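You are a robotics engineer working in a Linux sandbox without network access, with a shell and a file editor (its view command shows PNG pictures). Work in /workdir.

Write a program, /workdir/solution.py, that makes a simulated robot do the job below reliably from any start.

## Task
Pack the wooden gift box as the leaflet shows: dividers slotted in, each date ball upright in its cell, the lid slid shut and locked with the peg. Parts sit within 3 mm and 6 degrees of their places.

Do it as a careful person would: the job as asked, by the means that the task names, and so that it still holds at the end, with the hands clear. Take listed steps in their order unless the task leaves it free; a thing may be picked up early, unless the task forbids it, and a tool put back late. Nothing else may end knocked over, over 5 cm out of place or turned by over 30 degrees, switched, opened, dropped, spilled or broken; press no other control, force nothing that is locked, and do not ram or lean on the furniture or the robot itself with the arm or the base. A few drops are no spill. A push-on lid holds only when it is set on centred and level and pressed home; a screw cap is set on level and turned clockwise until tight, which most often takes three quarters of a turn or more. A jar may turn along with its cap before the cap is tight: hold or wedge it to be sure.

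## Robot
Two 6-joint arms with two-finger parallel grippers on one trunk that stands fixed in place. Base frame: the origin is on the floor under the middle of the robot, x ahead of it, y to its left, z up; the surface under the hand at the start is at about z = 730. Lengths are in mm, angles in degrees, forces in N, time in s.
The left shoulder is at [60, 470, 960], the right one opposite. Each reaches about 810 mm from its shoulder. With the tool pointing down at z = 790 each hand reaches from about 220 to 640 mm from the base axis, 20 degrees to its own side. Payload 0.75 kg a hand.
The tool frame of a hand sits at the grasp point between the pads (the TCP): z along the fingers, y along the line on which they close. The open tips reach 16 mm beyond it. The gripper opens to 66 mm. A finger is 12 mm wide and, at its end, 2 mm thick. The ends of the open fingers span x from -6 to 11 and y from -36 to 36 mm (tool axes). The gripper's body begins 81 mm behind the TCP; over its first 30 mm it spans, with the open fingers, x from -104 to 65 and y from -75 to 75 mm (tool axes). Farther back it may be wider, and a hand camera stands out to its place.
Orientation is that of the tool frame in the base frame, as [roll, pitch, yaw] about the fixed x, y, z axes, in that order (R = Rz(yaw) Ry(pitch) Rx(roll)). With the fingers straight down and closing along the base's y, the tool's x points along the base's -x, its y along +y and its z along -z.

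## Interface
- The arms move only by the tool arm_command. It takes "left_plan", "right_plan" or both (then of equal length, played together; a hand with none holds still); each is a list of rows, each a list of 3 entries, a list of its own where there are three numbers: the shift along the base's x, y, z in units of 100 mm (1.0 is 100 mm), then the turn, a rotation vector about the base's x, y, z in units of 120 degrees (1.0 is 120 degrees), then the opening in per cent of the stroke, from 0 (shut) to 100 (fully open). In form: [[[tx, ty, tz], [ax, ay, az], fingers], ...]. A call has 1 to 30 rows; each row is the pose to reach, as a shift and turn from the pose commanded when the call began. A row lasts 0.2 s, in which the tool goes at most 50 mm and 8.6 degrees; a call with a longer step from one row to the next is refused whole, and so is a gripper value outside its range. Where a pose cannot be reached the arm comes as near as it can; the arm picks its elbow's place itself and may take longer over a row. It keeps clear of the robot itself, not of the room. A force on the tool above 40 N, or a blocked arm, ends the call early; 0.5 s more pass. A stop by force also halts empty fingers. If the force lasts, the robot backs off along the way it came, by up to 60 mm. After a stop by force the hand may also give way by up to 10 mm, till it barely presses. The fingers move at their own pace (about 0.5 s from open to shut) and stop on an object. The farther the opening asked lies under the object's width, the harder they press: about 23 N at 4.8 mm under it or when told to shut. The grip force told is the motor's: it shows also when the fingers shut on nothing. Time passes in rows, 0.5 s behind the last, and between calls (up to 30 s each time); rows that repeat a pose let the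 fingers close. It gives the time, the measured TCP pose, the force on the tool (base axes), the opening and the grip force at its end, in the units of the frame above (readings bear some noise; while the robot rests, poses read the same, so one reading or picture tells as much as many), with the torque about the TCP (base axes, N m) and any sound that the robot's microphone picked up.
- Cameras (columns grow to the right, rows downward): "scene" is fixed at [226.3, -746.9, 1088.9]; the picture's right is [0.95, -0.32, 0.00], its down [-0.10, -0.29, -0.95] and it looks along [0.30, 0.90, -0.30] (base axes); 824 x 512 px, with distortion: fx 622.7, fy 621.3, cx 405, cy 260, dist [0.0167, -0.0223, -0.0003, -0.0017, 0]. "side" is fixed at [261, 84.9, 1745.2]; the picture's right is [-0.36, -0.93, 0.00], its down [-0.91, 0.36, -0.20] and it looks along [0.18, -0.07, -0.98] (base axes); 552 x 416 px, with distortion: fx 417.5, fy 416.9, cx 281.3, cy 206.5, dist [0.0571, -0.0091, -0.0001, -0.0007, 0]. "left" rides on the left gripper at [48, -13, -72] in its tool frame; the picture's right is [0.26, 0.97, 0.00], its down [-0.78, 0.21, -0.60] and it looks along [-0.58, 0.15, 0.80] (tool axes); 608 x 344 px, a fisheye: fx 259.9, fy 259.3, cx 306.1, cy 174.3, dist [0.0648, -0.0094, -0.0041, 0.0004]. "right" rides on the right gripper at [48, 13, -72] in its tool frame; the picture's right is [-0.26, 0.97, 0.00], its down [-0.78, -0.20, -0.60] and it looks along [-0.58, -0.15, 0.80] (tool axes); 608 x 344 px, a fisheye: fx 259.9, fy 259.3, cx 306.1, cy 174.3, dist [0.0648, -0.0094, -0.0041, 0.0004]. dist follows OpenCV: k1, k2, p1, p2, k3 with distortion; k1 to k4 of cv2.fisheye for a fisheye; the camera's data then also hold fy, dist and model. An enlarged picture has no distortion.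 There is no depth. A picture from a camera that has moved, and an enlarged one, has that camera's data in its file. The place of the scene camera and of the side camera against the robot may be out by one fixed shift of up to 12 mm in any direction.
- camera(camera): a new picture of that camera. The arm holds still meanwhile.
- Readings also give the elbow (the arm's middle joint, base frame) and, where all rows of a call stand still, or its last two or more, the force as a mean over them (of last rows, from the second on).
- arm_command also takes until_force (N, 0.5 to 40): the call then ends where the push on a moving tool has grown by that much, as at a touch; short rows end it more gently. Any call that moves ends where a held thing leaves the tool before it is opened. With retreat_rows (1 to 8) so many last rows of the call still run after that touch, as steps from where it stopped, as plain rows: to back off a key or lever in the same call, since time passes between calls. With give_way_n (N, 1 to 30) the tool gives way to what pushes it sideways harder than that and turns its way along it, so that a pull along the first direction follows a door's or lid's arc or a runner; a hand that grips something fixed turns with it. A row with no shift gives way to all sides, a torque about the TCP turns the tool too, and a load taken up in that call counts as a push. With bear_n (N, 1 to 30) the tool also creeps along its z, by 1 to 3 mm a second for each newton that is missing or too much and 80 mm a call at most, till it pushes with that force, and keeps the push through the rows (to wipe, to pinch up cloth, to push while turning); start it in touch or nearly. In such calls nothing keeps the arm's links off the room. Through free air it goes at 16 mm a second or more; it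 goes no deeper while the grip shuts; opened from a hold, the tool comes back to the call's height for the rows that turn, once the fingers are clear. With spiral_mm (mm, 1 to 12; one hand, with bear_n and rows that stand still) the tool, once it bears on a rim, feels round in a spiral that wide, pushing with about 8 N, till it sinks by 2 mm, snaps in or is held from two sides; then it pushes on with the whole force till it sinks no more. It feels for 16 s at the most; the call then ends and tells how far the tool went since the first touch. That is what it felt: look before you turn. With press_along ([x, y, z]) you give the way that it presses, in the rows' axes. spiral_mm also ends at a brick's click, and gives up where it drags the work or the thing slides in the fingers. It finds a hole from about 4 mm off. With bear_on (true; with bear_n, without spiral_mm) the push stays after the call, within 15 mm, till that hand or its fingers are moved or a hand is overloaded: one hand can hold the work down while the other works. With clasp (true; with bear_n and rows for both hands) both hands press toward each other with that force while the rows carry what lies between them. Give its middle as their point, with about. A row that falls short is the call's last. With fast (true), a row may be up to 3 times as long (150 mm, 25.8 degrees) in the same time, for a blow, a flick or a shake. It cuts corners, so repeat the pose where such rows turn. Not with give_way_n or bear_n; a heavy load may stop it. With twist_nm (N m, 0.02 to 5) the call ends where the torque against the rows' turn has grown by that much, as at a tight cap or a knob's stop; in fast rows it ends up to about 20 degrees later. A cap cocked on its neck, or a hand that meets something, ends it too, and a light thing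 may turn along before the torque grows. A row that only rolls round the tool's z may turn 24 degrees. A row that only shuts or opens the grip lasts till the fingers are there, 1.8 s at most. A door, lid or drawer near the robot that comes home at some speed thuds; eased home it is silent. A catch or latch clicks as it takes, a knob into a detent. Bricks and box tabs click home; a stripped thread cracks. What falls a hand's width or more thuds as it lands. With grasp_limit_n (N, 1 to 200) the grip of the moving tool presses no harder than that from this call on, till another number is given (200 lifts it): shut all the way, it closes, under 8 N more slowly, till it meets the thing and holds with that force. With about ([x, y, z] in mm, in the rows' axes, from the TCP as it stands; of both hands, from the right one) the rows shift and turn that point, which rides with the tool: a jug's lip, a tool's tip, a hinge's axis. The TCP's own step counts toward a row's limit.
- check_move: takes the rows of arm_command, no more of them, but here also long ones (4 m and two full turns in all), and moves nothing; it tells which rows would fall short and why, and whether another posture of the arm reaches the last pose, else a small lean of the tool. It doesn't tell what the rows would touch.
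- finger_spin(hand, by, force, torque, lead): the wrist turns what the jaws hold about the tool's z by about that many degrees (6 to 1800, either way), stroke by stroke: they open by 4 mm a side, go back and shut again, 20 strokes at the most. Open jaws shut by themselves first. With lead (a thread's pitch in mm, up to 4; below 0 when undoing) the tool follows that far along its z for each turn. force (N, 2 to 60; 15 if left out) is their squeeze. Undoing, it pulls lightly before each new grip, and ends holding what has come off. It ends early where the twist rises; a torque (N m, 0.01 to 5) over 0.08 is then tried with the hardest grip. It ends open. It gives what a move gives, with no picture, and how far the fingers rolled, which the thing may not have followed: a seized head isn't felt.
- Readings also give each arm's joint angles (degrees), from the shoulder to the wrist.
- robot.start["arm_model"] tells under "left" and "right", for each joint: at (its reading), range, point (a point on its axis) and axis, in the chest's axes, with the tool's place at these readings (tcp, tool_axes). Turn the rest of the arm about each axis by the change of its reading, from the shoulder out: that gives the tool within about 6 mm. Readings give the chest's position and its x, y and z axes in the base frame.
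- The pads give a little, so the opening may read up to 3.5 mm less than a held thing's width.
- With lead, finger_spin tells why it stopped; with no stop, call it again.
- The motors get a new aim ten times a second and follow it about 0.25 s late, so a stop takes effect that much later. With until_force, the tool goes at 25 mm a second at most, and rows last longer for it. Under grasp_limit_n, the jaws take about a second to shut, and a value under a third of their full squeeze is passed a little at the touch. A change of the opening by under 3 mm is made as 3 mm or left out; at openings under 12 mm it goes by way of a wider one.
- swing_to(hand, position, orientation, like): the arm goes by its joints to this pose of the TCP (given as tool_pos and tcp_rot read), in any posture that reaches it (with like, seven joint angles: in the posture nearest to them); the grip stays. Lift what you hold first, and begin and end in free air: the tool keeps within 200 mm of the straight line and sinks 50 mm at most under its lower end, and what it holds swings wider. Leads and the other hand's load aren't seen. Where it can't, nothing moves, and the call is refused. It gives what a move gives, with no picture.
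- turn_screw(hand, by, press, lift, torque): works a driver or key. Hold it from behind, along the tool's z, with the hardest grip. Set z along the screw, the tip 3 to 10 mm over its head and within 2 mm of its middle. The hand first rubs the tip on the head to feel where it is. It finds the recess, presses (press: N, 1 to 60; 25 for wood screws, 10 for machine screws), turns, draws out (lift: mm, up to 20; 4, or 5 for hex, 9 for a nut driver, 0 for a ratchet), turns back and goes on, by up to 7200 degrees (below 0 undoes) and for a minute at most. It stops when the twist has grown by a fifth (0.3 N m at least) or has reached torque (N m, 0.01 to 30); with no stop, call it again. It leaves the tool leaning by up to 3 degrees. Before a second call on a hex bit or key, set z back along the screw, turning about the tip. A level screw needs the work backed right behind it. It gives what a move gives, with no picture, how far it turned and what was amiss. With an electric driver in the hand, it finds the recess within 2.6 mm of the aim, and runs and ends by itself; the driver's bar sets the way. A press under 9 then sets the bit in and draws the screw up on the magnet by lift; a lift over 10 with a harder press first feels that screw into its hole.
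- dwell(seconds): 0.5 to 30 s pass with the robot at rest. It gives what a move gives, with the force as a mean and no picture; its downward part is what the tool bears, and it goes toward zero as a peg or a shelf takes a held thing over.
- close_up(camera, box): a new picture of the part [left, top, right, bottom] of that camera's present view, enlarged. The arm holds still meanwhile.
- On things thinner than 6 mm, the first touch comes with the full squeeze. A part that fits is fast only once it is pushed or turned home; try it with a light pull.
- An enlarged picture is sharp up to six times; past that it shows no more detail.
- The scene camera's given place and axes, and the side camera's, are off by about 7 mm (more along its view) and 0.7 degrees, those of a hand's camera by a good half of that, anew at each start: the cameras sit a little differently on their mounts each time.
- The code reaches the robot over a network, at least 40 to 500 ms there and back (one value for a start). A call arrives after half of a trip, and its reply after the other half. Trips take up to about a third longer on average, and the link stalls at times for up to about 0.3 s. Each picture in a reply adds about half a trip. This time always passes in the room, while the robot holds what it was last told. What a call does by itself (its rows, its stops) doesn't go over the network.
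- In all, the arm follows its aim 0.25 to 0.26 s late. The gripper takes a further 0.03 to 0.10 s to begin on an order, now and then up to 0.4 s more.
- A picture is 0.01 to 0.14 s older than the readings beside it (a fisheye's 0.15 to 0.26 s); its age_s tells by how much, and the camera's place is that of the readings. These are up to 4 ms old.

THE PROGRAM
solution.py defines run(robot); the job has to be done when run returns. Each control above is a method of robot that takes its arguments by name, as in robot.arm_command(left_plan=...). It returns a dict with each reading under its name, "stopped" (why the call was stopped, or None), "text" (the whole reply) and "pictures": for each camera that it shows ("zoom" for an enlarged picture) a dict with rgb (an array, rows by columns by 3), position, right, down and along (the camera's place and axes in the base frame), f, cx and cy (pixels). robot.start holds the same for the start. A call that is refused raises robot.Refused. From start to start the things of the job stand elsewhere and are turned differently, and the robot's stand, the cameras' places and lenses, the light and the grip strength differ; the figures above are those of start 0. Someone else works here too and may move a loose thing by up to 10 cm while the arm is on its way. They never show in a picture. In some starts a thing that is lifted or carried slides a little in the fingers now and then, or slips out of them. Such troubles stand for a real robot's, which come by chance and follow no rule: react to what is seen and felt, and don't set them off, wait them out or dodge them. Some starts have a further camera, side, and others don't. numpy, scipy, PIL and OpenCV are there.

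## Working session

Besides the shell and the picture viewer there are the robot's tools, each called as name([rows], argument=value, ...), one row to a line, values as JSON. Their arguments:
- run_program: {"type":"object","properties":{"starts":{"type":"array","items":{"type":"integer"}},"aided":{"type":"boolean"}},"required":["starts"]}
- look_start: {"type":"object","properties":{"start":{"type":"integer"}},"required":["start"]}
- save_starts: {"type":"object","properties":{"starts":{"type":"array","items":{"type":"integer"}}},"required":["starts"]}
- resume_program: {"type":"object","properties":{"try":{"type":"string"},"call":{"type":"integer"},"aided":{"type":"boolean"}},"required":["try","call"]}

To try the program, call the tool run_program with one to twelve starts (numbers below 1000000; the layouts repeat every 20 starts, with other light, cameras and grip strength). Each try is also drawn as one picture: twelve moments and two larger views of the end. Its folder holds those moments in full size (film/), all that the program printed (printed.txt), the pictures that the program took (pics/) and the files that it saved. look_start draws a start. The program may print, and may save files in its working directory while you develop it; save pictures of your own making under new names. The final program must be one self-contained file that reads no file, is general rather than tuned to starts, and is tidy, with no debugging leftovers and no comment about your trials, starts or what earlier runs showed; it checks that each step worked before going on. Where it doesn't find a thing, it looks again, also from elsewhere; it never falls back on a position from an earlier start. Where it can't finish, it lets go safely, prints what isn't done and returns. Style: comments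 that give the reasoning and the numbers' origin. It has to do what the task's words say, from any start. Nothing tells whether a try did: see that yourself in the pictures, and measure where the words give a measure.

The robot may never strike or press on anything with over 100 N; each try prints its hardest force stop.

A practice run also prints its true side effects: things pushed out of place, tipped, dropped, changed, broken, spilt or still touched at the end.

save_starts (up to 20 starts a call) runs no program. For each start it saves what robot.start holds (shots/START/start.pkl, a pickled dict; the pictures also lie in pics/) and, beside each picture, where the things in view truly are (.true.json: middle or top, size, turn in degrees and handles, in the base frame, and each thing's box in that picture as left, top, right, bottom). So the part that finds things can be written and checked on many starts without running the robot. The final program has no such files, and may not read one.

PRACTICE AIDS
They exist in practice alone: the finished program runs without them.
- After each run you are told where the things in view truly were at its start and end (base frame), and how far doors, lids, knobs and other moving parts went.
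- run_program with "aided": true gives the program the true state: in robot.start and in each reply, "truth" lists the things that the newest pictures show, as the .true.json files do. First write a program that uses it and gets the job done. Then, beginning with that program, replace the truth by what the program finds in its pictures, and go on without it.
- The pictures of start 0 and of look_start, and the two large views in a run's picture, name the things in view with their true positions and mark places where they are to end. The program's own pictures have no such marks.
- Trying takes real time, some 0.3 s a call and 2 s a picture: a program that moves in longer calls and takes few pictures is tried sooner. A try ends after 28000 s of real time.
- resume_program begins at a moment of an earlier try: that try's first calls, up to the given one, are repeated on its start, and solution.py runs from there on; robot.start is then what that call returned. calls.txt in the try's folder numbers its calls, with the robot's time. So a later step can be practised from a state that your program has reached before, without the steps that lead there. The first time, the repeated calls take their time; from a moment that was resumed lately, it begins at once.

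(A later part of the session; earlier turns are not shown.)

```bash
cd /workdir && cat src/d_arm.py src/e_find.py
```

```text
# ---------------------------------------------------------------- the arms

DOWN = turn(y=180)  # the tool with its fingers straight down, closing along y
STROKE = 66.0
JOINTS = [0, 1, 3, 4, 5, 6]  # the third of the seven readings belongs to no joint


def aim(x, y, z, yaw=0.0, tilt=0.0, roll=0.0):
    """A tool pose: the camera looks along yaw, and tilt swings the fingertips that way."""
    return shift(x, y, z) @ turn(z=yaw) @ turn(y=-tilt) @ turn(x=roll) @ DOWN


class Chain:
    """An arm's kinematics, from the model that the robot gives."""

    def __init__(self, start, side):
        model = start["arm_model"][side]
        chest = shift(*start["chest position"])
        self.rest = np.array(model["at"])[JOINTS]
        self.range = np.array(model["range"])[JOINTS]
        self.points = put(chest, model["point"])[JOINTS]
        self.axes = unit(np.array(model["axis"])[JOINTS])
        self.tool = chest @ shift(*model["tcp"])
        self.tool[:3, :3] = Rotation.from_matrix(np.array(model["tool_axes"]).T).as_matrix()

    def forward(self, angles):
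        """The tool's pose and its Jacobian (mm and degrees for each degree of a joint)."""
        pose, axes, points = np.eye(4), [], []
        for axis, point, angle in zip(self.axes, self.points, angles - self.rest):
            axes.append(pose[:3, :3] @ axis)
            points.append(put(pose, point))
            pose = pose @ shift(*point) @ turn(*(axis * angle)) @ shift(*-point)
        pose = pose @ self.tool
        return pose, np.c_[np.radians(np.cross(axes, pose[:3, 3] - np.array(points))), axes].T

    def inverse(self, goal, angles):
        """Joint angles for the pose, from a guess; None where the arm is too short."""
        angles = np.array(angles, float)
        for _ in range(40):
            pose, jacobian = self.forward(angles)
            error = gap(goal, pose)
            if np.abs(error).max() < 1e-3:
                return angles
            change = np.linalg.solve(jacobian.T @ jacobian + 1e-4 * np.eye(6), jacobian.T @ error)
            angles += change * min(1, 12 / np.abs(change).max())
        return None


class Arm:
    """One arm, steered joint by joint.

    Two faults of the joints are made up for. Their readings are off by some degrees: offset, found
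    from pictures of the box. And each stops short of its command by a lag that depends on the way
    it came: bias and play, learnt from every free move.
    """

    def __init__(self, robot, side):
        self.robot, self.side = robot, side
        self.sign = 1 if side == "left" else -1
        self.chain = Chain(robot.start, side)
        self.offset = np.zeros(6)
        self.play = np.array([0.11, 0.8, 0.35, 0.2, 0.15, 0.15])  # half the dead band, degrees
        self.bias = np.array([0, -1.1, -0.45, 0, 0, 0])  # its middle: shoulder and elbow sag
        self.asked = STROKE  # the opening that goes with every row
        self.load = self.held = self.source = None  # what it holds, its pose in the hand, whence
        self.read(robot.start)
        self.command = self.pose
        self.whole = View(robot.start["pictures"][side])
        self.eye = inv(self.pose) @ self.whole.pose

    @property
    def pose(self):
        return self.chain.forward(self.angles + self.offset)[0]

    def read(self, reply):
        self.reply = reply
        told = shift(*reply[self.side + "_tool_pos"])
        told[:3, :3] = Rotation.from_euler("xyz", reply[self.side + "_tcp_rot"], degrees=True).as_matrix()
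        # The pose is told more finely than the joint angles are.
        coarse = np.array(reply[self.side + "_joint angles"])[JOINTS]
        fine = self.chain.inverse(told, coarse)
        self.angles = coarse if fine is None else fine
        self.opening = reply[self.side + "_opening"]

    def solve(self, goal, guess=None):
        """Joint readings that put the tool at goal; None if that leaves no room for the lag."""
        guess = self.angles if guess is None else guess
        angles = self.chain.inverse(goal, guess + self.offset)
        if angles is None:
            return None
        angles = angles - self.offset
        low, high = self.chain.range.T
        # A nearly straight elbow (under 15 degrees) answers small moves with large swings.
        return angles if (angles > low + 3).all() and (angles < high - 2).all() and angles[2] > 15 else None

    def reaches(self, goal):
        """Whether the arm gets there with 12 mm to spare, both farther out and nearer in."""
        spare = 12 * unit(goal[:3, 3] - self.chain.points[1])
        # The wrist, 200 mm behind the tool, never gets 600 mm from the shoulder: a quick first test.
        if norm(put(goal, (0, 0, -200)) - self.chain.points[1]) > 600:
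            return False
        # A nearly straight wrist (under 15 degrees) has to spin the forearm for small moves.
        postures = (self.solve(shift(*by) @ goal) for by in (spare, -spare))
        return all(angles is not None and angles[4] > 15 for angles in postures)

    def swing(self, goal):
        """Go to a pose given outright; after that the commanded pose is known exactly."""
        reply = self.robot.swing_to(
            hand=self.side, position=goal[:3, 3].tolist(), like=self.reply[self.side + "_joint angles"],
            orientation=Rotation.from_matrix(goal[:3, :3]).as_euler("xyz", degrees=True).tolist())
        self.command = goal
        self.read(reply)

    def send(self, poses, **options):
        """Command the poses, one a row."""
        for first in range(0, len(poses), 30):
            batch = poses[first:first + 30]
            gaps = [gap(pose, self.command) for pose in batch]
            rows = [[(g[:3] / 100).tolist(), (g[3:] / 120).tolist(), 100 * self.asked / STROKE]
                    for g in gaps]
            self.read(self.robot.arm_command(**{self.side + "_plan": rows}, **options))
            self.command = batch[-1]
            why = self.reply["stopped"]
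            if why:
                if "left the tool" in why:
                    self.load = None
                # Good enough to get clear by; the next swing makes the command known again.
                self.command = self.chain.forward(self.angles + self.bias)[0]
                raise Trouble(f"the {self.side} arm was stopped: {why}")

    def follow(self, path, free=True):
        """Run through rows of joint angles, each joint's command led by its lag."""
        rows, lead, last = [], np.zeros(6), self.angles
        for angles in path:
            # Moves under a quarter of an encoder step (0.09 degrees) aren't worth setting off.
            moving = np.abs(angles - last) > 0.02
            lead = np.where(moving, np.sign(angles - last), lead)
            last = np.where(moving, angles, last)
            rows.append(angles + self.bias + lead * self.play)
        # Once the arm has caught up, the command goes back to mid-band, where it doesn't creep.
        before, pulled = self.angles, rows[-1]
        rows += [pulled, pulled, path[-1] + self.bias]
        self.send([self.chain.forward(row)[0] for row in rows])
        if free:
            # A joint that ran shows its lag; one that stuck only shows that its lag is larger.
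            miss = pulled - self.angles - self.bias - lead * self.play
            ran = lead * (self.angles - before) > 0.1
            miss = np.clip(miss * (ran | (miss * lead > 0)) * np.abs(lead), -0.6, 0.6)
            self.bias += 0.45 * miss
            self.play = np.clip(self.play + 0.15 * miss * lead, 0.08, 1.5)

    def move(self, *goals, pace=30.0, free=True):
        """Go along straight lines through the goals, pace mm or 5 degrees a row at most."""
        path, pose = [self.angles], self.pose
        for goal in goals:
            six = gap(goal, pose)
            count = int(max(1, np.ceil(norm(six[:3]) / pace), np.ceil(norm(six[3:]) / 5)))
            for k in range(1, count + 1):
                path.append(self.solve(moved(pose, six * k / count), path[-1]))
                if path[-1] is None:
                    raise Trouble(f"the {self.side} arm doesn't reach {goal[:3, 3].round()}")
            pose = goal
        self.follow(path[1:], free)

    def settle(self, goal, within=0.5, height=1.0, tries=5):
        """Trim the pose till it is that near to goal, sideways and in height.

        Shoulder and elbow move in jerks of about 1 mm. While the height is right they stay put
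        and the wrist trims the place, at the cost of a few tenths of a degree of lean.
        """
        for _ in range(tries):
            pose, jacobian = self.chain.forward(self.angles + self.offset)
            error = gap(goal, pose)
            if norm(error[:2]) < within and abs(error[2]) < height and abs(error[5]) < 0.5 * within:
                return
            weights = np.array([1, 1, 0.3, 0.5, 0.5, 2])
            joints = [0, 3, 4, 5]
            trim = np.zeros(6)
            trim[joints] = np.linalg.lstsq(jacobian[:, joints] * weights[:, None], error * weights, None)[0]
            left = error - jacobian @ trim
            if abs(left[2]) < height and norm(left[3:]) < 0.8:
                self.follow([self.angles + trim])
            else:
                self.move(goal)

    def grip(self, opening, **options):
        self.asked = opening
        self.send([self.command] * 3, **options)

    def release(self, opening):
        self.load = None
        self.grip(opening)

    def carry(self, *goals, **options):
        """Move so that the load, not the tool, goes through the goals."""
        self.move(*(goal @ inv(self.held) for goal in goals), **options)

    def rise(self, by):
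        self.move(shift(z=by) @ self.pose, pace=15)

    def look(self, at=None, size=344):
        """A picture from the hand camera, or size pixels square of it round a point, enlarged."""
        camera = self.pose @ self.eye
        if at is None:
            view = View(self.robot.camera(camera=self.side)["pictures"][self.side])
        else:
            corner = np.clip(self.whole.pixels(put(inv(camera), at)) - size / 2, 0,
                             (self.whole.width - size, self.whole.height - size)).astype(int)
            part = corner.tolist() + (corner + size).tolist()
            view = View(self.robot.close_up(camera=self.side, box=part)["pictures"]["zoom"])
        view.pose = camera
        view.hands = [(hand_shape(self.opening), self.pose)]
        return view

    def calibrate_eye(self):
        """Find the camera's true place on the hand from the outline of the open fingers."""
        view = self.look(put(self.pose, (0, 0, 12)), 240)  # the part that holds both tips
        view.blind[:] = 0
        fit = view.fit(FingerOutline(self.opening), self.pose, [3, 3, 4, 0.3, 0.3, 0.3])
        if fit.share > 0.65:
            self.eye = inv(fit.pose) @ view.pose
        return fit.share > 0.65


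def calibrate_joints(arms, sightings, place):
    """Set the joint offsets under which all sightings show one thing standing level on the table.

    A sighting holds the arm, its joint readings, and the fitted pose in the tool's frame with its
    standard errors. place is a guess of the thing's pose; the better one is returned.
    """
    def misfit(values):
        thing = place @ shift(*values[:2]) @ turn(z=values[2])
        offsets = values[3:].reshape(-1, 6)
        # The offsets are known to turn the tool by some degrees yet shift it only by some mm.
        rows = [(offsets / [1.5, 1, 1, 4, 4, 4]).ravel()]
        for arm, angles, seen, spread in sightings:
            tool = arm.chain.forward(angles + offsets[arms.index(arm)])[0]
            rows.append(gap(tool @ seen, thing) / (spread + [0.7, 0.7, 0.7, 0.2, 0.2, 0.2]))
            rows.append(gap(tool, arm.chain.forward(angles)[0])[:3] / 30)
        return np.concatenate(rows)

    first = np.concatenate([np.zeros(3)] + [arm.offset for arm in arms])
    values = least_squares(misfit, first, loss="soft_l1", ftol=1e-3).x
    for arm, offset in zip(arms, values[3:].reshape(-1, 6)):
        arm.offset = offset
    return place @ shift(*values[:2]) @ turn(z=values[2])


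# ---------------------------------------------------------------- finding things

TABLE_Z = 730.0
TRAY_Z = 740.0  # top of the tray and of the board


def blobs(mask, least):
    """(area, centre pixel) of the patches of a mask, the largest first."""
    _, _, stats, centres = cv2.connectedComponentsWithStats(mask.astype(np.uint8))
    found = [(area, centre) for area, centre in zip(stats[1:, 4], centres[1:]) if area >= least]
    return sorted(found, key=lambda blob: -blob[0])


def find_box(view, shape, shut=False):
    """Look for the box anywhere in a view: by its felt, the one broad yellow patch, or by its lid."""
    if shut:
        return view.fit(shape, find_lid(view, (470, 30), [TABLE_Z + PANE_TOP]).pose, [2, 2, 2, 0.5, 0.5, 1])
    colour, usable, places = view.map(TABLE_Z + 15, (470, 30), 260, 2.0)
    red, green, blue = np.moveaxis(np.log(colour), -1, 0)
    yellow = 2 * green - red - blue
    # Felt lies about 0.6 above any of the woods in this measure, whatever the camera's tint.
    felt = usable & (yellow > np.median(yellow[usable]) + 0.3)
    felt = cv2.morphologyEx(felt.astype(np.uint8), cv2.MORPH_OPEN, np.ones((3, 3), np.uint8))
    felt = cv2.morphologyEx(felt, cv2.MORPH_CLOSE, np.ones((13, 13), np.uint8))
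    best = Fit(np.eye(4))
    for _, (col, row) in blobs(felt, 800)[:2]:
        x, y, _ = places[int(row), int(col)]
        for angle in (0, -12, 12, -24, 24):
            fit = view.fit(shape, shift(x, y, TABLE_Z) @ turn(z=angle), [12, 12, 10, 3.5, 3.5, 5])
            if fit.count * fit.share > best.count * best.share:
                best = fit
            if best.share > 0.78 and best.count > 250:
                return best
    return best


def read_top_edge(view, pose):
    """From a pale line along pose's x: where its middle is, whether it is long, and whether gold."""
    ticks = np.arange(-140.0, 141)
    lines = np.stack(np.meshgrid(ticks, [0, -12, 12], [DIVIDER_HEIGHT - 0.5]), -1)[:, :, 0]
    pixels = view.pixels(put(inv(view.pose) @ pose, lines))
    top, one, other = np.log(view.sample(view.colour, pixels))
    # Birch is about 1 above walnut in the logarithm of green.
    pale = (np.clip(top - np.minimum(one, other), 0, 0.7)[:, 1] - 0.35) * view.usable(pixels[0])
    off = np.abs(ticks[95:-95, None] - ticks)
    scores = np.array([(off < 81.5) @ pale, ((off < 90.5) & (abs(off - SLOT_Y) > 2)) @ pale])
    long, index = np.unravel_index(scores.argmax(), scores.shape)
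    # The lid's gold line is as long and as wide, but 0.7 of its contrast is yellow; of birch's, 0.3.
    red, green, blue = np.median((top - (one + other) / 2)[off[index] < 75], axis=0)
    return ticks[95 + index], bool(long), 2 * green - red - blue > 0.5 * green


def find_dividers(view, middle):
    """Fits (with whether it is a long one) of the dividers that stand near middle."""
    colour, usable, places = view.map(TRAY_Z + DIVIDER_HEIGHT - 3, middle, 170)
    green = cv2.GaussianBlur(np.log(colour[..., 1]), (0, 0), 1.0)
    size = len(green)
    scores = []
    for angle in range(-30, 31, 2):
        # Turned so that a divider runs along a row, it is a pale ridge about 160 mm long.
        spin = cv2.getRotationMatrix2D((size // 2, size // 2), -angle, 1)
        turned = cv2.warpAffine(green, spin, (size, size))
        valid = cv2.warpAffine(usable.astype(np.float32), spin, (size, size))
        ridge = turned - np.maximum(np.roll(turned, 10, 0), np.roll(turned, -10, 0))
        score = cv2.blur(np.clip(ridge, -0.1, 0.4) * valid, (171, 1))
        scores.append(cv2.warpAffine(score, spin, (size, size), flags=cv2.WARP_INVERSE_MAP))
    scores = np.array(scores)
    shapes = {long: divider_shape(long, 2.0) for long in (True, False)}
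    found = []
    while len(found) < 4 and scores.max() > 0.12:
        index, row, col = np.unravel_index(scores.argmax(), scores.shape)
        guess = shift(*places[row, col, :2], TRAY_Z) @ turn(z=90 + 2 * index - 30)
        guess = view.fit(shapes[False], guess, [0.1, 3, 1, 1, 0.3, 1.5]).pose
        along, long, gold = read_top_edge(view, guess)
        fit = view.fit(shapes[long], guess @ shift(along), [2, 1, 2, 1, 0.5, 0.5], enough=0.85)
        if fit.share > 0.65 and fit.count > 60 and not gold:
            found.append((fit, long))
        local = np.abs(put(inv(guess), places))
        scores[:, (local[..., 0] < 170) & (local[..., 1] < 14)] = 0
    return found


def find_round(view, shape, height, radius, middle, half, others=()):
    """Fits of the round things of one kind that stand near middle, the best first.

    On the level plane through them they show as spots that differ from all their sides alike.
    """
    colour, usable, places = view.map(TRAY_Z + height, middle, half, 1.5)
    colour = cv2.GaussianBlur(np.log(colour), (0, 0), radius / 6)
    step = COLOURS[shape.own] - COLOURS[BIRCH]
    misfits = []
    for angle in np.radians(np.arange(0, 360, 30)):
        by = np.rint(1.1 * radius * np.array([np.cos(angle), np.sin(angle)])).astype(int)
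        error = colour - np.roll(colour, by, (0, 1)) - step
        misfits.append(np.minimum((error @ SCATTER * error).sum(2) / (step @ SCATTER @ step), 1))
    misfit = cv2.GaussianBlur(np.where(usable, np.mean(misfits, 0), 1), (0, 0), radius / 5)
    fits = []
    for _ in range(5):
        row, col = np.unravel_index(misfit.argmin(), misfit.shape)
        if misfit[row, col] > 0.6:
            break
        guess = shift(*places[row, col, :2], TRAY_Z)
        fit = view.fit(shape, guess, [4, 4, 1, 0.1, 0.1, 0.1], others, enough=0.6)
        if fit.share > 0.5 and fit.count > 20:
            fits.append(fit)
        misfit[norm(places - places[row, col], axis=2) < 2 * radius] = 1
    return fits


def find_lid(view, middle, heights):
    """Look for the lid near middle, from its gold line: a thin, bright, yellow rectangle."""
    best = Fit(np.eye(4))
    for height in heights:
        colour, usable, places = view.map(height, middle, 240, 1.5)
        red, green, blue = np.moveaxis(np.log(colour), -1, 0)
        line = cv2.morphologyEx(2 * green - blue, cv2.MORPH_TOPHAT, np.ones((7, 7), np.uint8))
        line = cv2.GaussianBlur(np.clip(line * usable, 0, 1), (0, 0), 1.5)
        tries = []
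        for angle in range(-42, 43, 3):
            corners = put(turn(z=angle), [(-76, -81, 0), (76, -81, 0), (76, 81, 0), (-76, 81, 0)])
            frame = cv2.polylines(np.zeros((161, 161), np.float32),
                                  [np.rint(80 + corners[:, 1::-1] / 1.5).astype(np.int32)], True, 1)
            score = cv2.filter2D(line, -1, frame, borderType=cv2.BORDER_CONSTANT)
            x, y, _ = places[np.unravel_index(score.argmax(), score.shape)]
            tries.append((score.max(), x, y, angle))
        _, x, y, angle = max(tries)
        guess = shift(x, y, height) @ turn(z=angle)
        for tip in (0, -5, -10):
            fit = view.fit(LID, guess @ turn(x=tip) @ shift(z=-PANE_TOP), [5, 5, 4, 2, 2, 2], enough=0.45)
            best = max(best, fit, key=lambda fit: fit.count * fit.share)
            if best.share > 0.45 and best.count > 280:
                return best
    return best
```

```bash
cd /workdir && sed -n 1,330p src/f_job.py
```

```text
# ---------------------------------------------------------------- the job

# The leaflet's view from above, as (row from near to far, column from right to left).
CELLS = {COCONUT: [(1, 1), (0, 0), (-1, -1)], PISTACHIO: [(-1, 1), (0, -1), (1, 0)],
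         COCOA: [(1, -1), (-1, 0), (0, 1)]}
WORK = shift(378, 28, TABLE_Z)
PARK = {"left": aim(420, 350, 920, -90), "right": aim(440, -260, 900, 10)}


def bearing(arm, pose):
    """The heading from an arm's shoulder to a pose."""
    x, y, _ = pose[:3, 3] - arm.chain.points[1]
    return np.degrees(np.arctan2(y, x))


def facing(arm, place, grip):
    """A round thing may be taken at any yaw: its pose, turned so that the arm reaches it, or None."""
    for aside in (0, 20, 40, -20):
        pose = shift(*place[:3, 3]) @ turn(z=bearing(arm, place) + aside - heading(grip @ DOWN))
        if arm.reaches(pose @ grip):
            return pose
    return None


def cell_pose(row, column):
    """A ball's place in the box. It sinks into the felt a little."""
    return shift(2 * SLOT_X * row, 2 * SLOT_Y * column, FLOOR_Z - 0.7)


def ball_grip(yaw, tilt, roll):
    """The tool's pose in a ball's frame: the pads' last few mm take the cup by its rim."""
    return aim(0, 0, CUP_RIM + 0.5, yaw, tilt, roll) @ shift(-4, 0, -12)


class Packer:
    def __init__(self, robot):
        self.robot = robot
        self.arms = self.left, self.right = Arm(robot, "left"), Arm(robot, "right")
        self.box = self.home = None
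        self.blocks = []
        self.build(box_blocks())
        self.balls = {}  # cell: (shape, pose in the box)
        self.shut = False

    # -------- shared means

    def build(self, blocks):
        """Add to the box's model what has become a part of it."""
        self.blocks = self.blocks + blocks
        self.box_shape = Shape("box", self.blocks, fewest=45)

    def around(self):
        """The box and the balls in it: what may stand before or behind another thing."""
        return [(self.box_shape, self.box)] + [(shape, self.box @ at) for shape, at in self.balls.values()]

    def see_box(self, view, doubt=2.0, others=()):
        """Bring the box's pose up to date, as this camera in this posture sees it."""
        self.box = view.locate(self.box_shape, upright(self.box), [doubt, doubt, 1.5, 0.5, 0.5, 0.6 * doubt],
                               self.around()[1:] + list(others), wider=[3, 3, 2, 1, 1, 2])

    def see_load(self, arm, view, doubt, others=()):
        """The pose of what an arm holds, which may have slid in the fingers."""
        pose = view.locate(arm.load, arm.pose @ arm.held, doubt, others)
        if np.abs(gap(inv(arm.held) @ inv(arm.pose) @ pose, np.eye(4)) / doubt).max() > 2:
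            arm.held = inv(arm.pose) @ pose
        return pose

    def search(self, arm, what, spots, find):
        """Look from one spot after another till find gives something."""
        arm.asked = STROKE
        for spot in spots:
            arm.move(spot)
            found = find()
            if found is not None:
                return found
        raise Trouble(f"no {what} is to be seen")

    def take(self, arm, shape, place, grip, doubt, opening, widths, squeeze=200):
        """Come down on a thing seen at place, looking again on the way, and grip it.

        grip is the tool's pose in the thing's frame, widths the openings that a good grip reads.
        """
        arm.asked = max(opening, 52)
        arm.move(shift(z=45) @ place @ grip)
        place = arm.look(put(place @ grip, (0, 0, 12))).locate(shape, place, doubt)
        arm.asked = opening
        arm.move(place @ grip, pace=12)
        arm.settle(place @ grip, 0.8, 1)
        now = arm.look(put(arm.pose, (10, 0, 12))).locate(shape, place, 0.4 * np.array(doubt))
        if norm(gap(now @ grip, arm.pose)[:3]) > 4:
            raise Trouble(f"the {shape.name} doesn't stand between the fingers")
        arm.grip(0, grasp_limit_n=squeeze)
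        if not widths[0] < arm.opening < widths[1]:
            arm.grip(opening)
            raise Trouble(f"the fingers didn't get the {shape.name}")
        arm.load, arm.held, arm.source = shape, inv(arm.pose) @ now, now

    # -------- the box

    def calibrate(self):
        """Find the box, and with it the faults of cameras and joints, from seven sides."""
        left, right = self.arms
        left.swing(aim(440, 110, 950, 0, -10))
        right.swing(aim(420, -300, 900))
        for arm in self.arms:
            if not arm.calibrate_eye():
                arm.rise(-40)
                arm.calibrate_eye()
        sightings = []

        def sight(arm, fit):
            if fit.share < 0.7:
                raise Trouble("the box isn't seen well")
            sightings.append((arm, arm.angles, inv(arm.pose) @ fit.pose, fit.spread))
            self.box = calibrate_joints(self.arms, sightings, self.box)

        fit = find_box(left.look(), self.box_shape)
        self.box = upright(fit.pose, TABLE_Z)
        sight(left, fit)
        for pose in (aim(-110, 60, 170, -25), aim(-70, 30, 130, -90, 15), aim(-20, 150, 150, -80)):
            left.move(shift(*self.box[:3, 3]) @ pose)
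            sight(left, left.look().fit(self.box_shape, self.box, [6, 6, 3, 1, 1, 2]))
        left.move(PARK["left"])
        right.move(shift(*self.box[:3, 3]) @ aim(-110, -130, 170, 45, 10))
        sight(right, find_box(right.look(), self.box_shape))
        for pose in (aim(-130, -50, 130, 10, 25), aim(-30, -140, 130, 90, 20)):
            right.move(shift(*self.box[:3, 3]) @ pose)
            sight(right, right.look().fit(self.box_shape, self.box, [6, 6, 3, 1, 1, 2]))
        right.move(PARK["right"])
        self.home = self.box

    def free_arm(self):
        return self.right if self.left.load else self.left

    def find_box_again(self):
        arm = self.free_arm()

        def find():
            view = arm.look()
            fit = view.fit(self.box_shape, self.box, [5, 5, 3, 0.5, 0.5, 3], self.around()[1:])
            if fit.share < 0.65:
                fit = find_box(view, self.box_shape, self.shut)
            return fit.pose if fit.share > 0.55 and fit.count > 150 else None

        spots = [aim(x, 28 + arm.sign * y, 910, arm.sign * yaw) for x, y, yaw in
                 ((400, 110, -90), (480, 130, -90), (380, 60, -30))]
        self.box = self.search(arm, "box", filter(arm.reaches, spots), find)

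    def drag_box(self, goal):
        """Slide the box over the table, held by the rim of its near wall."""
        arm = self.free_arm()
        tips = PANE_TOP + 1.5 if self.shut else 39
        grips = [aim(-86.5, 0, tips, -90 * arm.sign, tilt) @ shift(-4, 0, -16) for tilt in range(5, 36, 5)]
        grips = [grip for grip in grips if arm.reaches(self.box @ grip) and arm.reaches(goal @ grip)]
        if not grips:
            raise Trouble("the box is out of reach")
        grip = grips[0]
        arm.asked = 26
        arm.move(self.box @ shift(z=45) @ grip)
        self.see_box(arm.look(), 4)
        arm.move(self.box @ grip, pace=12)
        arm.settle(self.box @ grip, 1.5, 1)
        arm.grip(0, grasp_limit_n=200)
        if not 3 < arm.opening < 11:
            arm.grip(26)
            raise Trouble("the fingers didn't get the box's wall")
        # The arm trails its command by some mm under the drag.
        beyond = shift(*(5 * unit(goal[:3, 3] - self.box[:3, 3]))) @ goal
        arm.move(beyond @ inv(upright(self.box, TABLE_Z)) @ arm.pose, pace=8, free=False)
        self.box = goal
        arm.grip(26)
        arm.rise(60)
        arm.asked = STROKE
        arm.move(goal @ aim(0, 130 * arm.sign, 160, -90 * arm.sign))
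        self.see_box(arm.look(), 5)

    def fetch_box(self):
        for _ in range(3):
            error = gap(self.box, WORK)
            if abs(error[0]) < 16 and abs(error[1]) < 11 and abs(error[5]) < 5:
                return
            self.drag_box(WORK)
        raise Trouble("the box doesn't come to where both arms reach it")

    def return_box(self):
        self.right.move(PARK["right"])
        self.find_box_again()
        if norm(gap(self.box, self.home)[:2]) > 25:
            self.drag_box(self.home)
        self.left.move(PARK["left"])

    # -------- dividers

    def take_divider(self, long):
        arm, middle = self.left, (390, 300, TRAY_Z + 20)

        def find():
            found = [fit for fit, kind in find_dividers(arm.look(middle), middle) if kind == long]
            return max(found, key=lambda fit: fit.share).pose if found else None

        shape = divider_shape(long)
        spots = aim(385, 330, 910, -90, -10), aim(420, 310, 930, -90, -10), aim(350, 350, 930, -80, -5)
        place = upright(self.search(arm, shape.name, spots, find), TRAY_Z)
        self.take(arm, shape, place, shift(-3, 0, 26) @ turn(x=180), [3, 3, 2, 0.5, 0.5, 1], 22, (0.8, 5))
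        arm.rise(50)
        view = arm.look(put(arm.pose, (30, 0, 10)), 160)
        arm.held = inv(arm.pose) @ view.locate(shape, arm.pose @ arm.held, [2, 1, 1, 1, 1, 1])
        arm.rise(20)

    def add_divider(self, long, side):
        arm = self.left
        slot = (shift(side * SLOT_X, 0, FLOOR_Z) @ turn(z=90) if long
                else shift(0, side * SLOT_Y, FLOOR_Z) @ turn(z=180))
        if not arm.load:
            self.take_divider(long)
        shape = arm.load

        def measure(doubt):
            view = arm.look(put(arm.pose, (20, -8, 16)))
            self.see_box(view, doubt, [(shape, arm.pose @ arm.held)])
            return self.see_load(arm, view, [1.5, 0.3, 0.5, 0.2, 0.4, 0.2], self.around())

        def goal(height, yaw=0):
            return self.box @ slot @ shift(z=height) @ turn(z=yaw)

        arm.carry(goal(60, 15))
        arm.held = inv(arm.pose) @ measure(3)
        arm.carry(goal(28, 15), pace=10)
        arm.settle(goal(26.5, 15) @ inv(arm.held), 0.6, 1.2)
        for _ in range(3):
            now = measure(1.5)
            if abs(gap(inv(goal(0)) @ now, np.eye(4))[0]) < 0.5:
                break
            arm.settle(goal(26.5, 15) @ inv(now) @ arm.pose, 0.3, 1.5, 2)
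        arm.move(shift(*now[:3, 3]) @ turn(*rotvec(goal(0))) @ inv(now) @ arm.pose, free=False)
        for _ in range(4):
            for _ in range(6):
                now = measure(1.5)
                error = gap(inv(goal(26)) @ now, np.eye(4))
                if abs(error[1]) + 1.5 * abs(error[5]) < 0.65 and abs(error[2]) < 1.8:
                    break
                arm.settle(goal(26) @ inv(now) @ arm.pose, 0.15, 1.8, 1)
            arm.grip(12)
            arm.grip(0)
            if arm.opening < 0.8:
                break
            arm.rise(2)
        else:
            raise Trouble("the divider doesn't drop into its slots")
        arm.release(12)
        arm.rise(40)
        arm.asked = STROKE
        arm.move(self.box @ aim(-60, 70, 130, -45))
        view = arm.look(put(self.box, (0, 0, 20)), 260)
        self.see_box(view, 2, [(shape, goal(0))])
        seat = inv(goal(0)) @ view.locate(shape, goal(0), [0.5, 0.5, 6, 1, 2, 0.3], self.around())
        if np.abs(put(seat, [(-85, 0, 0), (85, 0, 0)])[:, 2]).max() > 3:
            raise Trouble("the divider isn't home")
        # Like the liners, it looks a little lower than it is.
        self.build([(*put(slot, np.array(block[:3]).T).round(3).clip(max=(99, 99, 29.6)).T, BIRCH)
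                    for block in divider_blocks(long)])

    def finish_dividers(self):
        self.left.move(PARK["left"])
        self.build(pale_tops(self.blocks))

    # -------- balls

    def cell_grips(self, arm, cell):
        """The grips that reach a ball in a cell, those that leave the fingers most room first."""
        backs = np.arange(0, 46, 1.5)
        fingers = np.array([(x, side * (18.8 + 0.45 * b), 16 - b) for b in backs for side in (-1, 1)
                            for x in (-0.8 - 0.42 * b, 9.1 + 0.22 * b)])

        def room(angles):
            grip = ball_grip(*angles)
            points = put(shift(z=3) @ grip, fingers)
            x, y, z = put(cell, points).T
            aside = np.c_[25 - abs(points[:, 0]), 28 - abs(points[:, 1]),
                          INSIDE_X - abs(x), INSIDE_Y + y, INSIDE_Y - y]
            above = z[:, None] - [LINER_Z, LINER_Z, RIM_Z, RIM_Z, SILL_Z]
            clear = np.hypot(aside.clip(0), above.clip(0)) + np.maximum(aside, above).clip(None, 0)
            # The camera has to see the ball's middle over the rim.
            sight = (grip @ arm.eye)[:3, 3] - (0, 0, BALL_MIDDLE)
            at_rim = put(cell, sight * (RIM_Z - FLOOR_Z - BALL_MIDDLE) / sight[2])
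            hidden = max(0, *(np.abs(at_rim[:2]) + 5 - (INSIDE_X, INSIDE_Y)))
            return clear.min() - 0.15 * hidden - 0.05 * abs(angles[2]) - 0.005 * abs(angles[0] + 20 * arm.sign)

        options = itertools.product(-arm.sign * np.arange(-40, 100, 10), range(-10, 31, 5), (-5, 0, 5))
        grips = (ball_grip(*angles) for angles in sorted(options, key=room, reverse=True)[:150])
        return (grip for grip in grips if arm.reaches(self.box @ cell @ grip))

    def take_ball(self, flavour, cell):
        arm, shape = self.right, Ball(flavour)

        def find():
            found = find_round(arm.look(), shape, 18, 16.5, (500, -220), 220, self.around())
            found = [fit.pose for fit in found if np.abs(put(inv(self.box), fit.pose[:3, 3])[:2]).max() > 105]
            return sorted(found, key=lambda pose: norm(pose[:3, 3] - arm.chain.points[1])) or None

        spots = aim(490, -215, 890, 0, 5), aim(450, -160, 890, 10), aim(430, -310, 890, 20), aim(540, -260, 890, 20, 10)
        balls = self.search(arm, shape.name, spots, find)
        plans = ((facing(arm, ball, grip), grip) for grip in self.cell_grips(arm, cell) for ball in balls)
        place, grip = next((plan for plan in plans if plan[0] is not None), (None, None))
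        if place is None:
            raise Trouble(f"the {shape.name} or its cell is out of reach")
        self.take(arm, shape, place, grip, [6, 6, 4, 0.1, 0.1, 0.1], 52, (29, 36), squeeze=4)
        arm.rise(58)
        view = arm.look(put(arm.pose, (10, 0, 10)))
        arm.held = inv(arm.pose) @ view.locate(shape, arm.pose @ arm.held, [2, 2, 1, 0.1, 0.1, 0.1])

    def set_ball_down(self, arm, cell):
        """From just over the floor: centre the ball, let go, and check before the fingers leave."""
        shape = arm.load

        def look(ball):
            view = arm.look(put(arm.pose, (10, 0, 16)))
            self.see_box(view, 1.5, [(shape, ball)])
            return view

        for last in (False, False, True):
            for _ in range(3):
                now = arm.pose @ arm.held
                fit = look(now).fit(shape, now, [1.5, 1.5, 0.7, 0.1, 0.1, 0.1], self.around(), 0.5)
                # A dark ball before a dark wall may not show; it is then where the hand has it.
                now = fit.pose if shape.shown_by(fit) else now
                error = gap(self.box @ cell @ shift(z=2.5), now)[:3]
                if norm(error[:2]) < 0.9 and abs(error[2]) < 1.5:
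```

```bash
cd /workdir && sed -n 330,700p src/f_job.py; cat src/z_run.py
```

```text
                if norm(error[:2]) < 0.9 and abs(error[2]) < 1.5:
                    break
                arm.settle(shift(*error) @ arm.pose, 0.3, 1.5, 1)
            arm.release(39)
            fit = look(now).fit(shape, self.box @ cell, [1.5, 1.5, 0.1, 0.1, 0.1, 0.1], self.around(), 0.5)
            if last or not shape.shown_by(fit) or norm(gap(self.box @ cell, fit.pose)[:2]) < 1.3:
                break
            arm.grip(0, grasp_limit_n=4)
            if arm.opening < 27:
                arm.grip(39)
                break
            arm.load, arm.held = shape, inv(arm.pose) @ fit.pose
        return inv(self.box) @ fit.pose

    def add_ball(self, flavour, row, column):
        arm = self.right
        cell = cell_pose(row, column)
        if not arm.load:
            self.take_ball(flavour, cell)
        shape = arm.load
        arm.carry(self.box @ cell @ shift(z=62))
        arm.carry(self.box @ cell @ shift(z=40), pace=12)
        view = arm.look(put(arm.pose, (10, 0, 16)))
        self.see_box(view, 3, [(shape, arm.pose @ arm.held)])
        arm.held = inv(arm.pose) @ self.see_load(arm, view, [1.5, 1.5, 0.7, 0.1, 0.1, 0.1], self.around())
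        arm.carry(self.box @ cell @ shift(z=12), pace=8)
        arm.settle(self.box @ cell @ shift(z=12) @ inv(arm.held), 0.6, 2)
        arm.carry(self.box @ cell @ shift(z=2.5), pace=5, free=False)
        self.balls[row, column] = shape, self.set_ball_down(arm, cell)
        arm.rise(75)

    def see_balls(self):
        """Measure all balls from above; gives how far each is from the middle of its cell."""
        arm = self.left
        arm.asked = STROKE
        errors = {}
        for column in (1, 0, -1):
            arm.move(self.box @ aim(0, 59 * column + 25, 125, -90, 10))
            view = arm.look(put(self.box, (0, 59 * column, 20)))
            self.see_box(view, 2)
            for row in (-1, 0, 1):
                shape, _ = self.balls.pop((row, column))
                cell = cell_pose(row, column)
                at = view.fit(shape, self.box @ cell, [2.5, 2.5, 0.1, 0.1, 0.1, 0.1], self.around(), 0.55).pose
                self.balls[row, column] = shape, inv(self.box) @ at
                errors[row, column] = norm(gap(at, self.box @ cell)[:2])
        return errors

    def centre_ball(self, row, column):
        """Take hold of a ball in its cell, with the nearer arm, and set it down anew."""
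        arm, other = self.arms if column >= 0 else self.arms[::-1]
        other.move(PARK[other.side])
        cell = cell_pose(row, column)
        shape, at = self.balls[row, column]
        grip = next(self.cell_grips(arm, cell))
        arm.asked = 41
        arm.move(self.box @ at @ shift(z=75) @ grip)
        arm.move(self.box @ at @ shift(z=28) @ grip, pace=12)
        self.see_box(arm.look(put(arm.pose, (10, 0, 16))), 3)
        arm.settle(self.box @ at @ shift(z=20) @ grip, 0.6, 2)
        arm.move(self.box @ at @ shift(z=1) @ grip, pace=5, free=False)
        arm.grip(0, grasp_limit_n=4)
        if arm.opening > 27:
            del self.balls[row, column]
            arm.load, arm.held = shape, inv(arm.pose) @ self.box @ at
            self.balls[row, column] = shape, self.set_ball_down(arm, cell)
        arm.release(39)
        arm.rise(75)

    def check_balls(self):
        for last in (False, False, False, True):
            self.right.move(PARK["right"])
            errors = self.see_balls()
            # The measure is good to about 0.7 mm, and 3 mm are allowed.
            wrong = [cell for cell, error in errors.items() if error > (2.5 if last else 1.8)]
            if not wrong:
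                return
            if last:
                raise Trouble("a ball doesn't stay in the middle of its cell")
            for cell in wrong:
                self.centre_ball(*cell)

    # -------- lid and peg

    def take_lid(self):
        """Take the lid by its bar, unless it already lies in its grooves."""
        arm = self.left

        def find():
            # Its pane lies at 753 on the tray, at 779 in the grooves and at 733 on the bare table.
            fit = find_lid(arm.look(), arm.pose[:2, 3] - (0, 70), (753, 779, 766, 740))
            return fit.pose if LID.shown_by(fit) and fit.count > 200 else None

        spots = [aim(x, y, z, -90) for x, y, z in ((510, 370, 910), (400, 290, 930), (450, 360, 930), (560, 400, 920))]
        place = self.search(arm, "lid", spots, find)
        nose = put(inv(self.box) @ place, (0, NOSE_Y, SILL_Z))
        if abs(nose[0]) < 10 and nose[1] < 65 and abs(nose[2] - SILL_Z) < 7 and lean(place) < 5:
            return
        grip = aim(0, BAR_Y, PANE_TOP + 2.5) @ shift(-4, 0, -16)
        self.take(arm, LID, place if lean(place) > 3 else upright(place), grip, [3, 3, 2, 0.6, 0.6, 1], 30, (10, 16))
        if nose[1] < 100:
            arm.move(shift(*((100 - nose[1]) * place[:3, 1])) @ arm.pose, pace=8, free=False)
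        arm.rise(800 - put(place, (0, 0, SILL_Z))[2])
        arm.held = inv(arm.pose) @ arm.look().locate(LID, arm.pose @ arm.held, [2, 2, 2, 2, 1, 1])

    def enter_lid(self):
        """Lay the lid's nose on the low wall and slide it 50 mm into its grooves."""
        arm, helper = self.arms
        if not arm.load:
            self.take_lid()
        if not arm.load:
            return
        mine = self.box
        helper.asked = STROKE
        helper.move(self.box @ aim(0, -10, 130, 90, 25))

        def goal(out, height, dip=0.0):
            """The lid that far out of the box, its nose that high and dipped by dip degrees."""
            return shift(0, NOSE_Y + out, SILL_Z + height) @ turn(x=dip) @ shift(0, -NOSE_Y, -SILL_Z)

        def measure(doubt):
            """The lid's pose in the box's frame, from the other hand's camera."""
            nonlocal mine
            guess = inv(mine) @ arm.pose @ arm.held
            view = helper.look(put(self.box, (0, 100, 46)), 260)
            self.see_box(view, 2, [(LID, self.box @ guess)])
            doubt = doubt * np.array([1, 1, 1, 0.5, 0.3, 0.3])
            now = inv(self.box) @ view.locate(LID, self.box @ guess, doubt, self.around())
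            mine = arm.pose @ arm.held @ inv(now)
            return now

        def steer(out, height, dip, within):
            want = goal(out, height, dip)
            arm.carry(mine @ want, pace=6, free=height > 2)
            for _ in range(12):
                now = measure(1.5)
                nose = put(now, (0, NOSE_Y, SILL_Z)) - put(want, (0, NOSE_Y, SILL_Z))
                if abs(nose[0]) < within and abs(nose[1]) < 3 and nose[2] < 2.2 and abs(heading(now)) < within:
                    return
                arm.settle(mine @ want @ inv(arm.held), 0.2, 1.5, 1)
            raise Trouble("the lid doesn't enter its grooves")

        arm.carry(mine @ goal(215, 15), pace=20)
        measure(4)
        try:
            for stage in ((194, 7, 1.5, 0.8), (194, -1, 1.5, 0.8), (170, 0, 1, 3), (135, 0.3, 0, 5)):
                steer(*stage)
        except Trouble:
            # Straight up from here the lid would lift the box, so it is drawn out first.
            out = (inv(mine) @ arm.pose @ arm.held)[1, 3]
            if arm.load:
                arm.move(shift(*((215 - out) * upright(mine)[:3, 1])) @ arm.pose, pace=8, free=False)
            raise
        arm.release(30)
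        arm.rise(45)

    def see_lid(self, guess):
        """How far the lid stands out of the box."""
        arm = self.right
        arm.move(self.box @ aim(0, -30, 140, 90, 20))
        view = arm.look(put(self.box, (0, 30, 46)), 320)
        self.see_box(view, 4, [(LID, self.box @ shift(y=guess))])
        for out in sorted(guess + 14 * np.arange(-12, 13), key=lambda out: abs(out - guess)):
            if -7 < out < 180:
                fit = view.fit(LID, self.box @ shift(y=out), [1, 5, 1, 0.3, 0.3, 0.3], self.around(), 0.6)
                # The two side lines fit at any guess; they are up to 0.45 of all edges.
                if fit.share > 0.55:
                    return (inv(self.box) @ fit.pose)[1, 3]
        raise Trouble("the lid isn't seen in its grooves")

    def shut_lid(self):
        """Push the lid home by its bar while the other hand stands behind the box."""
        arm, helper = self.arms
        arm.asked = helper.asked = STROKE
        # The felt no longer shows under the lid.
        self.blocks = [(*block[:3], ANY if block[3] == FELT else block[3]) for block in self.blocks]
        self.build([])
        # The outer finger's pad lies on the bar; the roll lifts the inner finger over the pane.
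        pusher = aim(0, 105, SILL_Z + 1, 0, 0, -8) @ shift(-4, -STROKE / 2, -16)
        out = self.see_lid(135)
        for beyond in (9, 14, 20):
            helper.move(self.box @ aim(0, -125, 110, 90, 10))
            helper.move(self.box @ aim(0, -112, 40, 90, 10), pace=15)
            behind = self.box @ shift(y=out + 15) @ pusher
            arm.move(shift(z=50) @ behind)
            arm.move(behind, pace=15)
            arm.settle(behind, 3, 1.5)
            arm.move(self.box @ shift(y=-beyond) @ pusher, pace=6, free=False)
            arm.move(self.box @ shift(y=8) @ pusher, free=False)
            arm.rise(60)
            arm.move(PARK["left"])
            helper.move(shift(y=-10) @ helper.pose, shift(y=-10, z=90) @ helper.pose)
            out = self.see_lid(0)
            if out < 1.2:
                break
        else:
            raise Trouble("the lid doesn't shut")
        self.build(lid_blocks(WALNUT))
        self.shut = True

    def take_peg(self):
        arm, standing = self.right, peg_shape(12)

        def find():
            found = find_round(arm.look(), standing, 32, 8, (400, -260), 170, self.around())
            return found[0].pose if found else None

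        spots = aim(370, -300, 890, 10), aim(420, -250, 880, 10), aim(330, -340, 880, 30)
        place = self.search(arm, "peg", spots, find)
        # The hole is 650 mm from the shoulder; this tilt leaves the elbow bent by 45 degrees there.
        grip = aim(0, 0, 35, bearing(arm, self.box @ HOLE) - heading(self.box), 28) @ shift(-4, 0, -12)
        place = facing(arm, place, grip)
        if place is None:
            raise Trouble("the peg is out of reach")
        self.take(arm, standing, place, grip, [3, 3, 1.5, 0.5, 0.5, 0.1], 34, (10, 16))
        arm.load = peg_shape(0)
        arm.rise(70)
        view = arm.look(put(arm.pose @ arm.held, (0, 0, 20)), 160)
        arm.held = inv(arm.pose) @ view.locate(arm.load, arm.pose @ arm.held, [1.5, 1.5, 1.5, 2, 2, 0.1])

    def lock(self):
        arm = self.right
        if not arm.load:
            self.take_peg()
        shape, hole = arm.load, HOLE
        lid = upright(self.box)

        def look(peg):
            nonlocal lid
            view = arm.look(put(lid @ hole, (10, -15, 0)))
            lid = view.locate(LID, upright(lid), [2, 2, 2, 0.2, 0.2, 0.5], self.around()[1:] + [(shape, peg)])
            return view

        def measure():
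            """The peg's tip in the hole's frame."""
            view = look(arm.pose @ arm.held)
            return put(inv(lid @ hole), self.see_load(arm, view, [0.7, 0.7, 0.5, 1, 1, 0.1], [(self.box_shape, lid)])[:3, 3])

        arm.carry(lid @ hole @ shift(z=40))
        arm.settle(lid @ hole @ shift(z=30) @ inv(arm.held), 2, 3)
        arm.carry(lid @ hole @ shift(z=18), pace=8)
        view = look(arm.pose @ arm.held)
        bore = Round("peg's hole", [[(-0.9, 3), (-0.8, 3)]], COCOA, WALNUT)
        hole = inv(lid) @ view.locate(bore, lid @ hole, [1.5, 1.5, 0.1, 0.1, 0.1, 0.1], [(shape, arm.pose @ arm.held)])
        for _ in range(6):
            arm.carry(lid @ hole @ shift(z=7), pace=6)
            for _ in range(6):
                tip = measure()
                if norm(tip[:2]) < 0.6 and 2.5 < tip[2] < 9:
                    break
                arm.settle(shift(*(lid[:3, :3] @ ((0, 0, 6) - tip))) @ arm.pose, 0.2, 3, 1)
            arm.move(shift(z=-8 - tip[2]) @ arm.pose, pace=3, free=False)
            if measure()[2] < -4:
                break
        else:
            raise Trouble("the peg doesn't enter the lid's hole")
        arm.move(shift(*(-2 * lid[:3, 1])) @ arm.pose, free=False)
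        arm.release(24)
        arm.rise(30)
        seat = lid @ hole @ shift(z=-PEG_NECK)
        view = look(seat)
        peg = view.locate(peg_shape(PEG_NECK), seat, [0.3, 0.3, 6, 0.5, 0.5, 0.1], [(self.box_shape, lid)])
        arm.rise(40)
        if peg[2, 3] > seat[2, 3] + 3:
            raise Trouble("the peg isn't home")

    # -------- trouble

    def get_clear(self):
        """Take both hands up and aside; one that no longer holds anything opens first."""
        for arm in self.arms:
            if not arm.load and arm.asked < arm.opening + 4:
                arm.grip(min(arm.opening + 8, STROKE))
            if arm.pose[2, 3] < 860:
                arm.rise(865 - arm.pose[2, 3])
        for arm in self.arms:
            arm.swing(PARK[arm.side])

    def let_go(self):
        """Give up safely: what a hand still holds goes back to where it was taken."""
        self.get_clear()
        for arm in self.arms:
            if arm.load:
                arm.carry(shift(z=60) @ arm.source)
                arm.carry(shift(z=1) @ arm.source, pace=8, free=False)
                arm.release(arm.opening + 12)
        self.get_clear()

    def recover(self):
        """After trouble: get clear, find the box again, and fetch it if it has moved."""
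        self.get_clear()
        if self.home is not None:
            self.find_box_again()
            self.fetch_box()
            self.get_clear()

    def persist(self, what, step):
        """Do a step, trying again after trouble."""
        for attempt in range(5):
            try:
                if attempt:
                    self.recover()
                step()
                return True
            except (Trouble, self.robot.Refused) as trouble:
                print(f"Trouble with {what}: {trouble}.")
        return False

    def steps(self):
        """The leaflet's steps in its order, between fetching the box and putting it back."""
        steps = [("finding the box", self.calibrate), ("fetching the box", self.fetch_box)]
        for long, side in ((True, 1), (True, -1), (False, -1), (False, 1)):
            steps.append((f"a {divider_shape(long).name}", partial(self.add_divider, long, side)))
        steps.append(("making room", self.finish_dividers))
        for flavour, cells in CELLS.items():
            steps += [(f"a {NAMES[flavour]}", partial(self.add_ball, flavour, *cell)) for cell in cells]
        return steps + [("checking the balls", self.check_balls), ("entering the lid", self.enter_lid),
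                        ("shutting the lid", self.shut_lid), ("the peg", self.lock),
                        ("putting the box back", self.return_box)]


def run(robot):
    packer = Packer(robot)
    steps = packer.steps()
    while steps and packer.persist(*steps[0]):
        steps.pop(0)
    if steps:
        print("Not done:", ", ".join(what for what, _ in steps))
        try:
            packer.let_go()
        except (Trouble, robot.Refused) as trouble:
            print(f"Trouble with letting go: {trouble}.")
```

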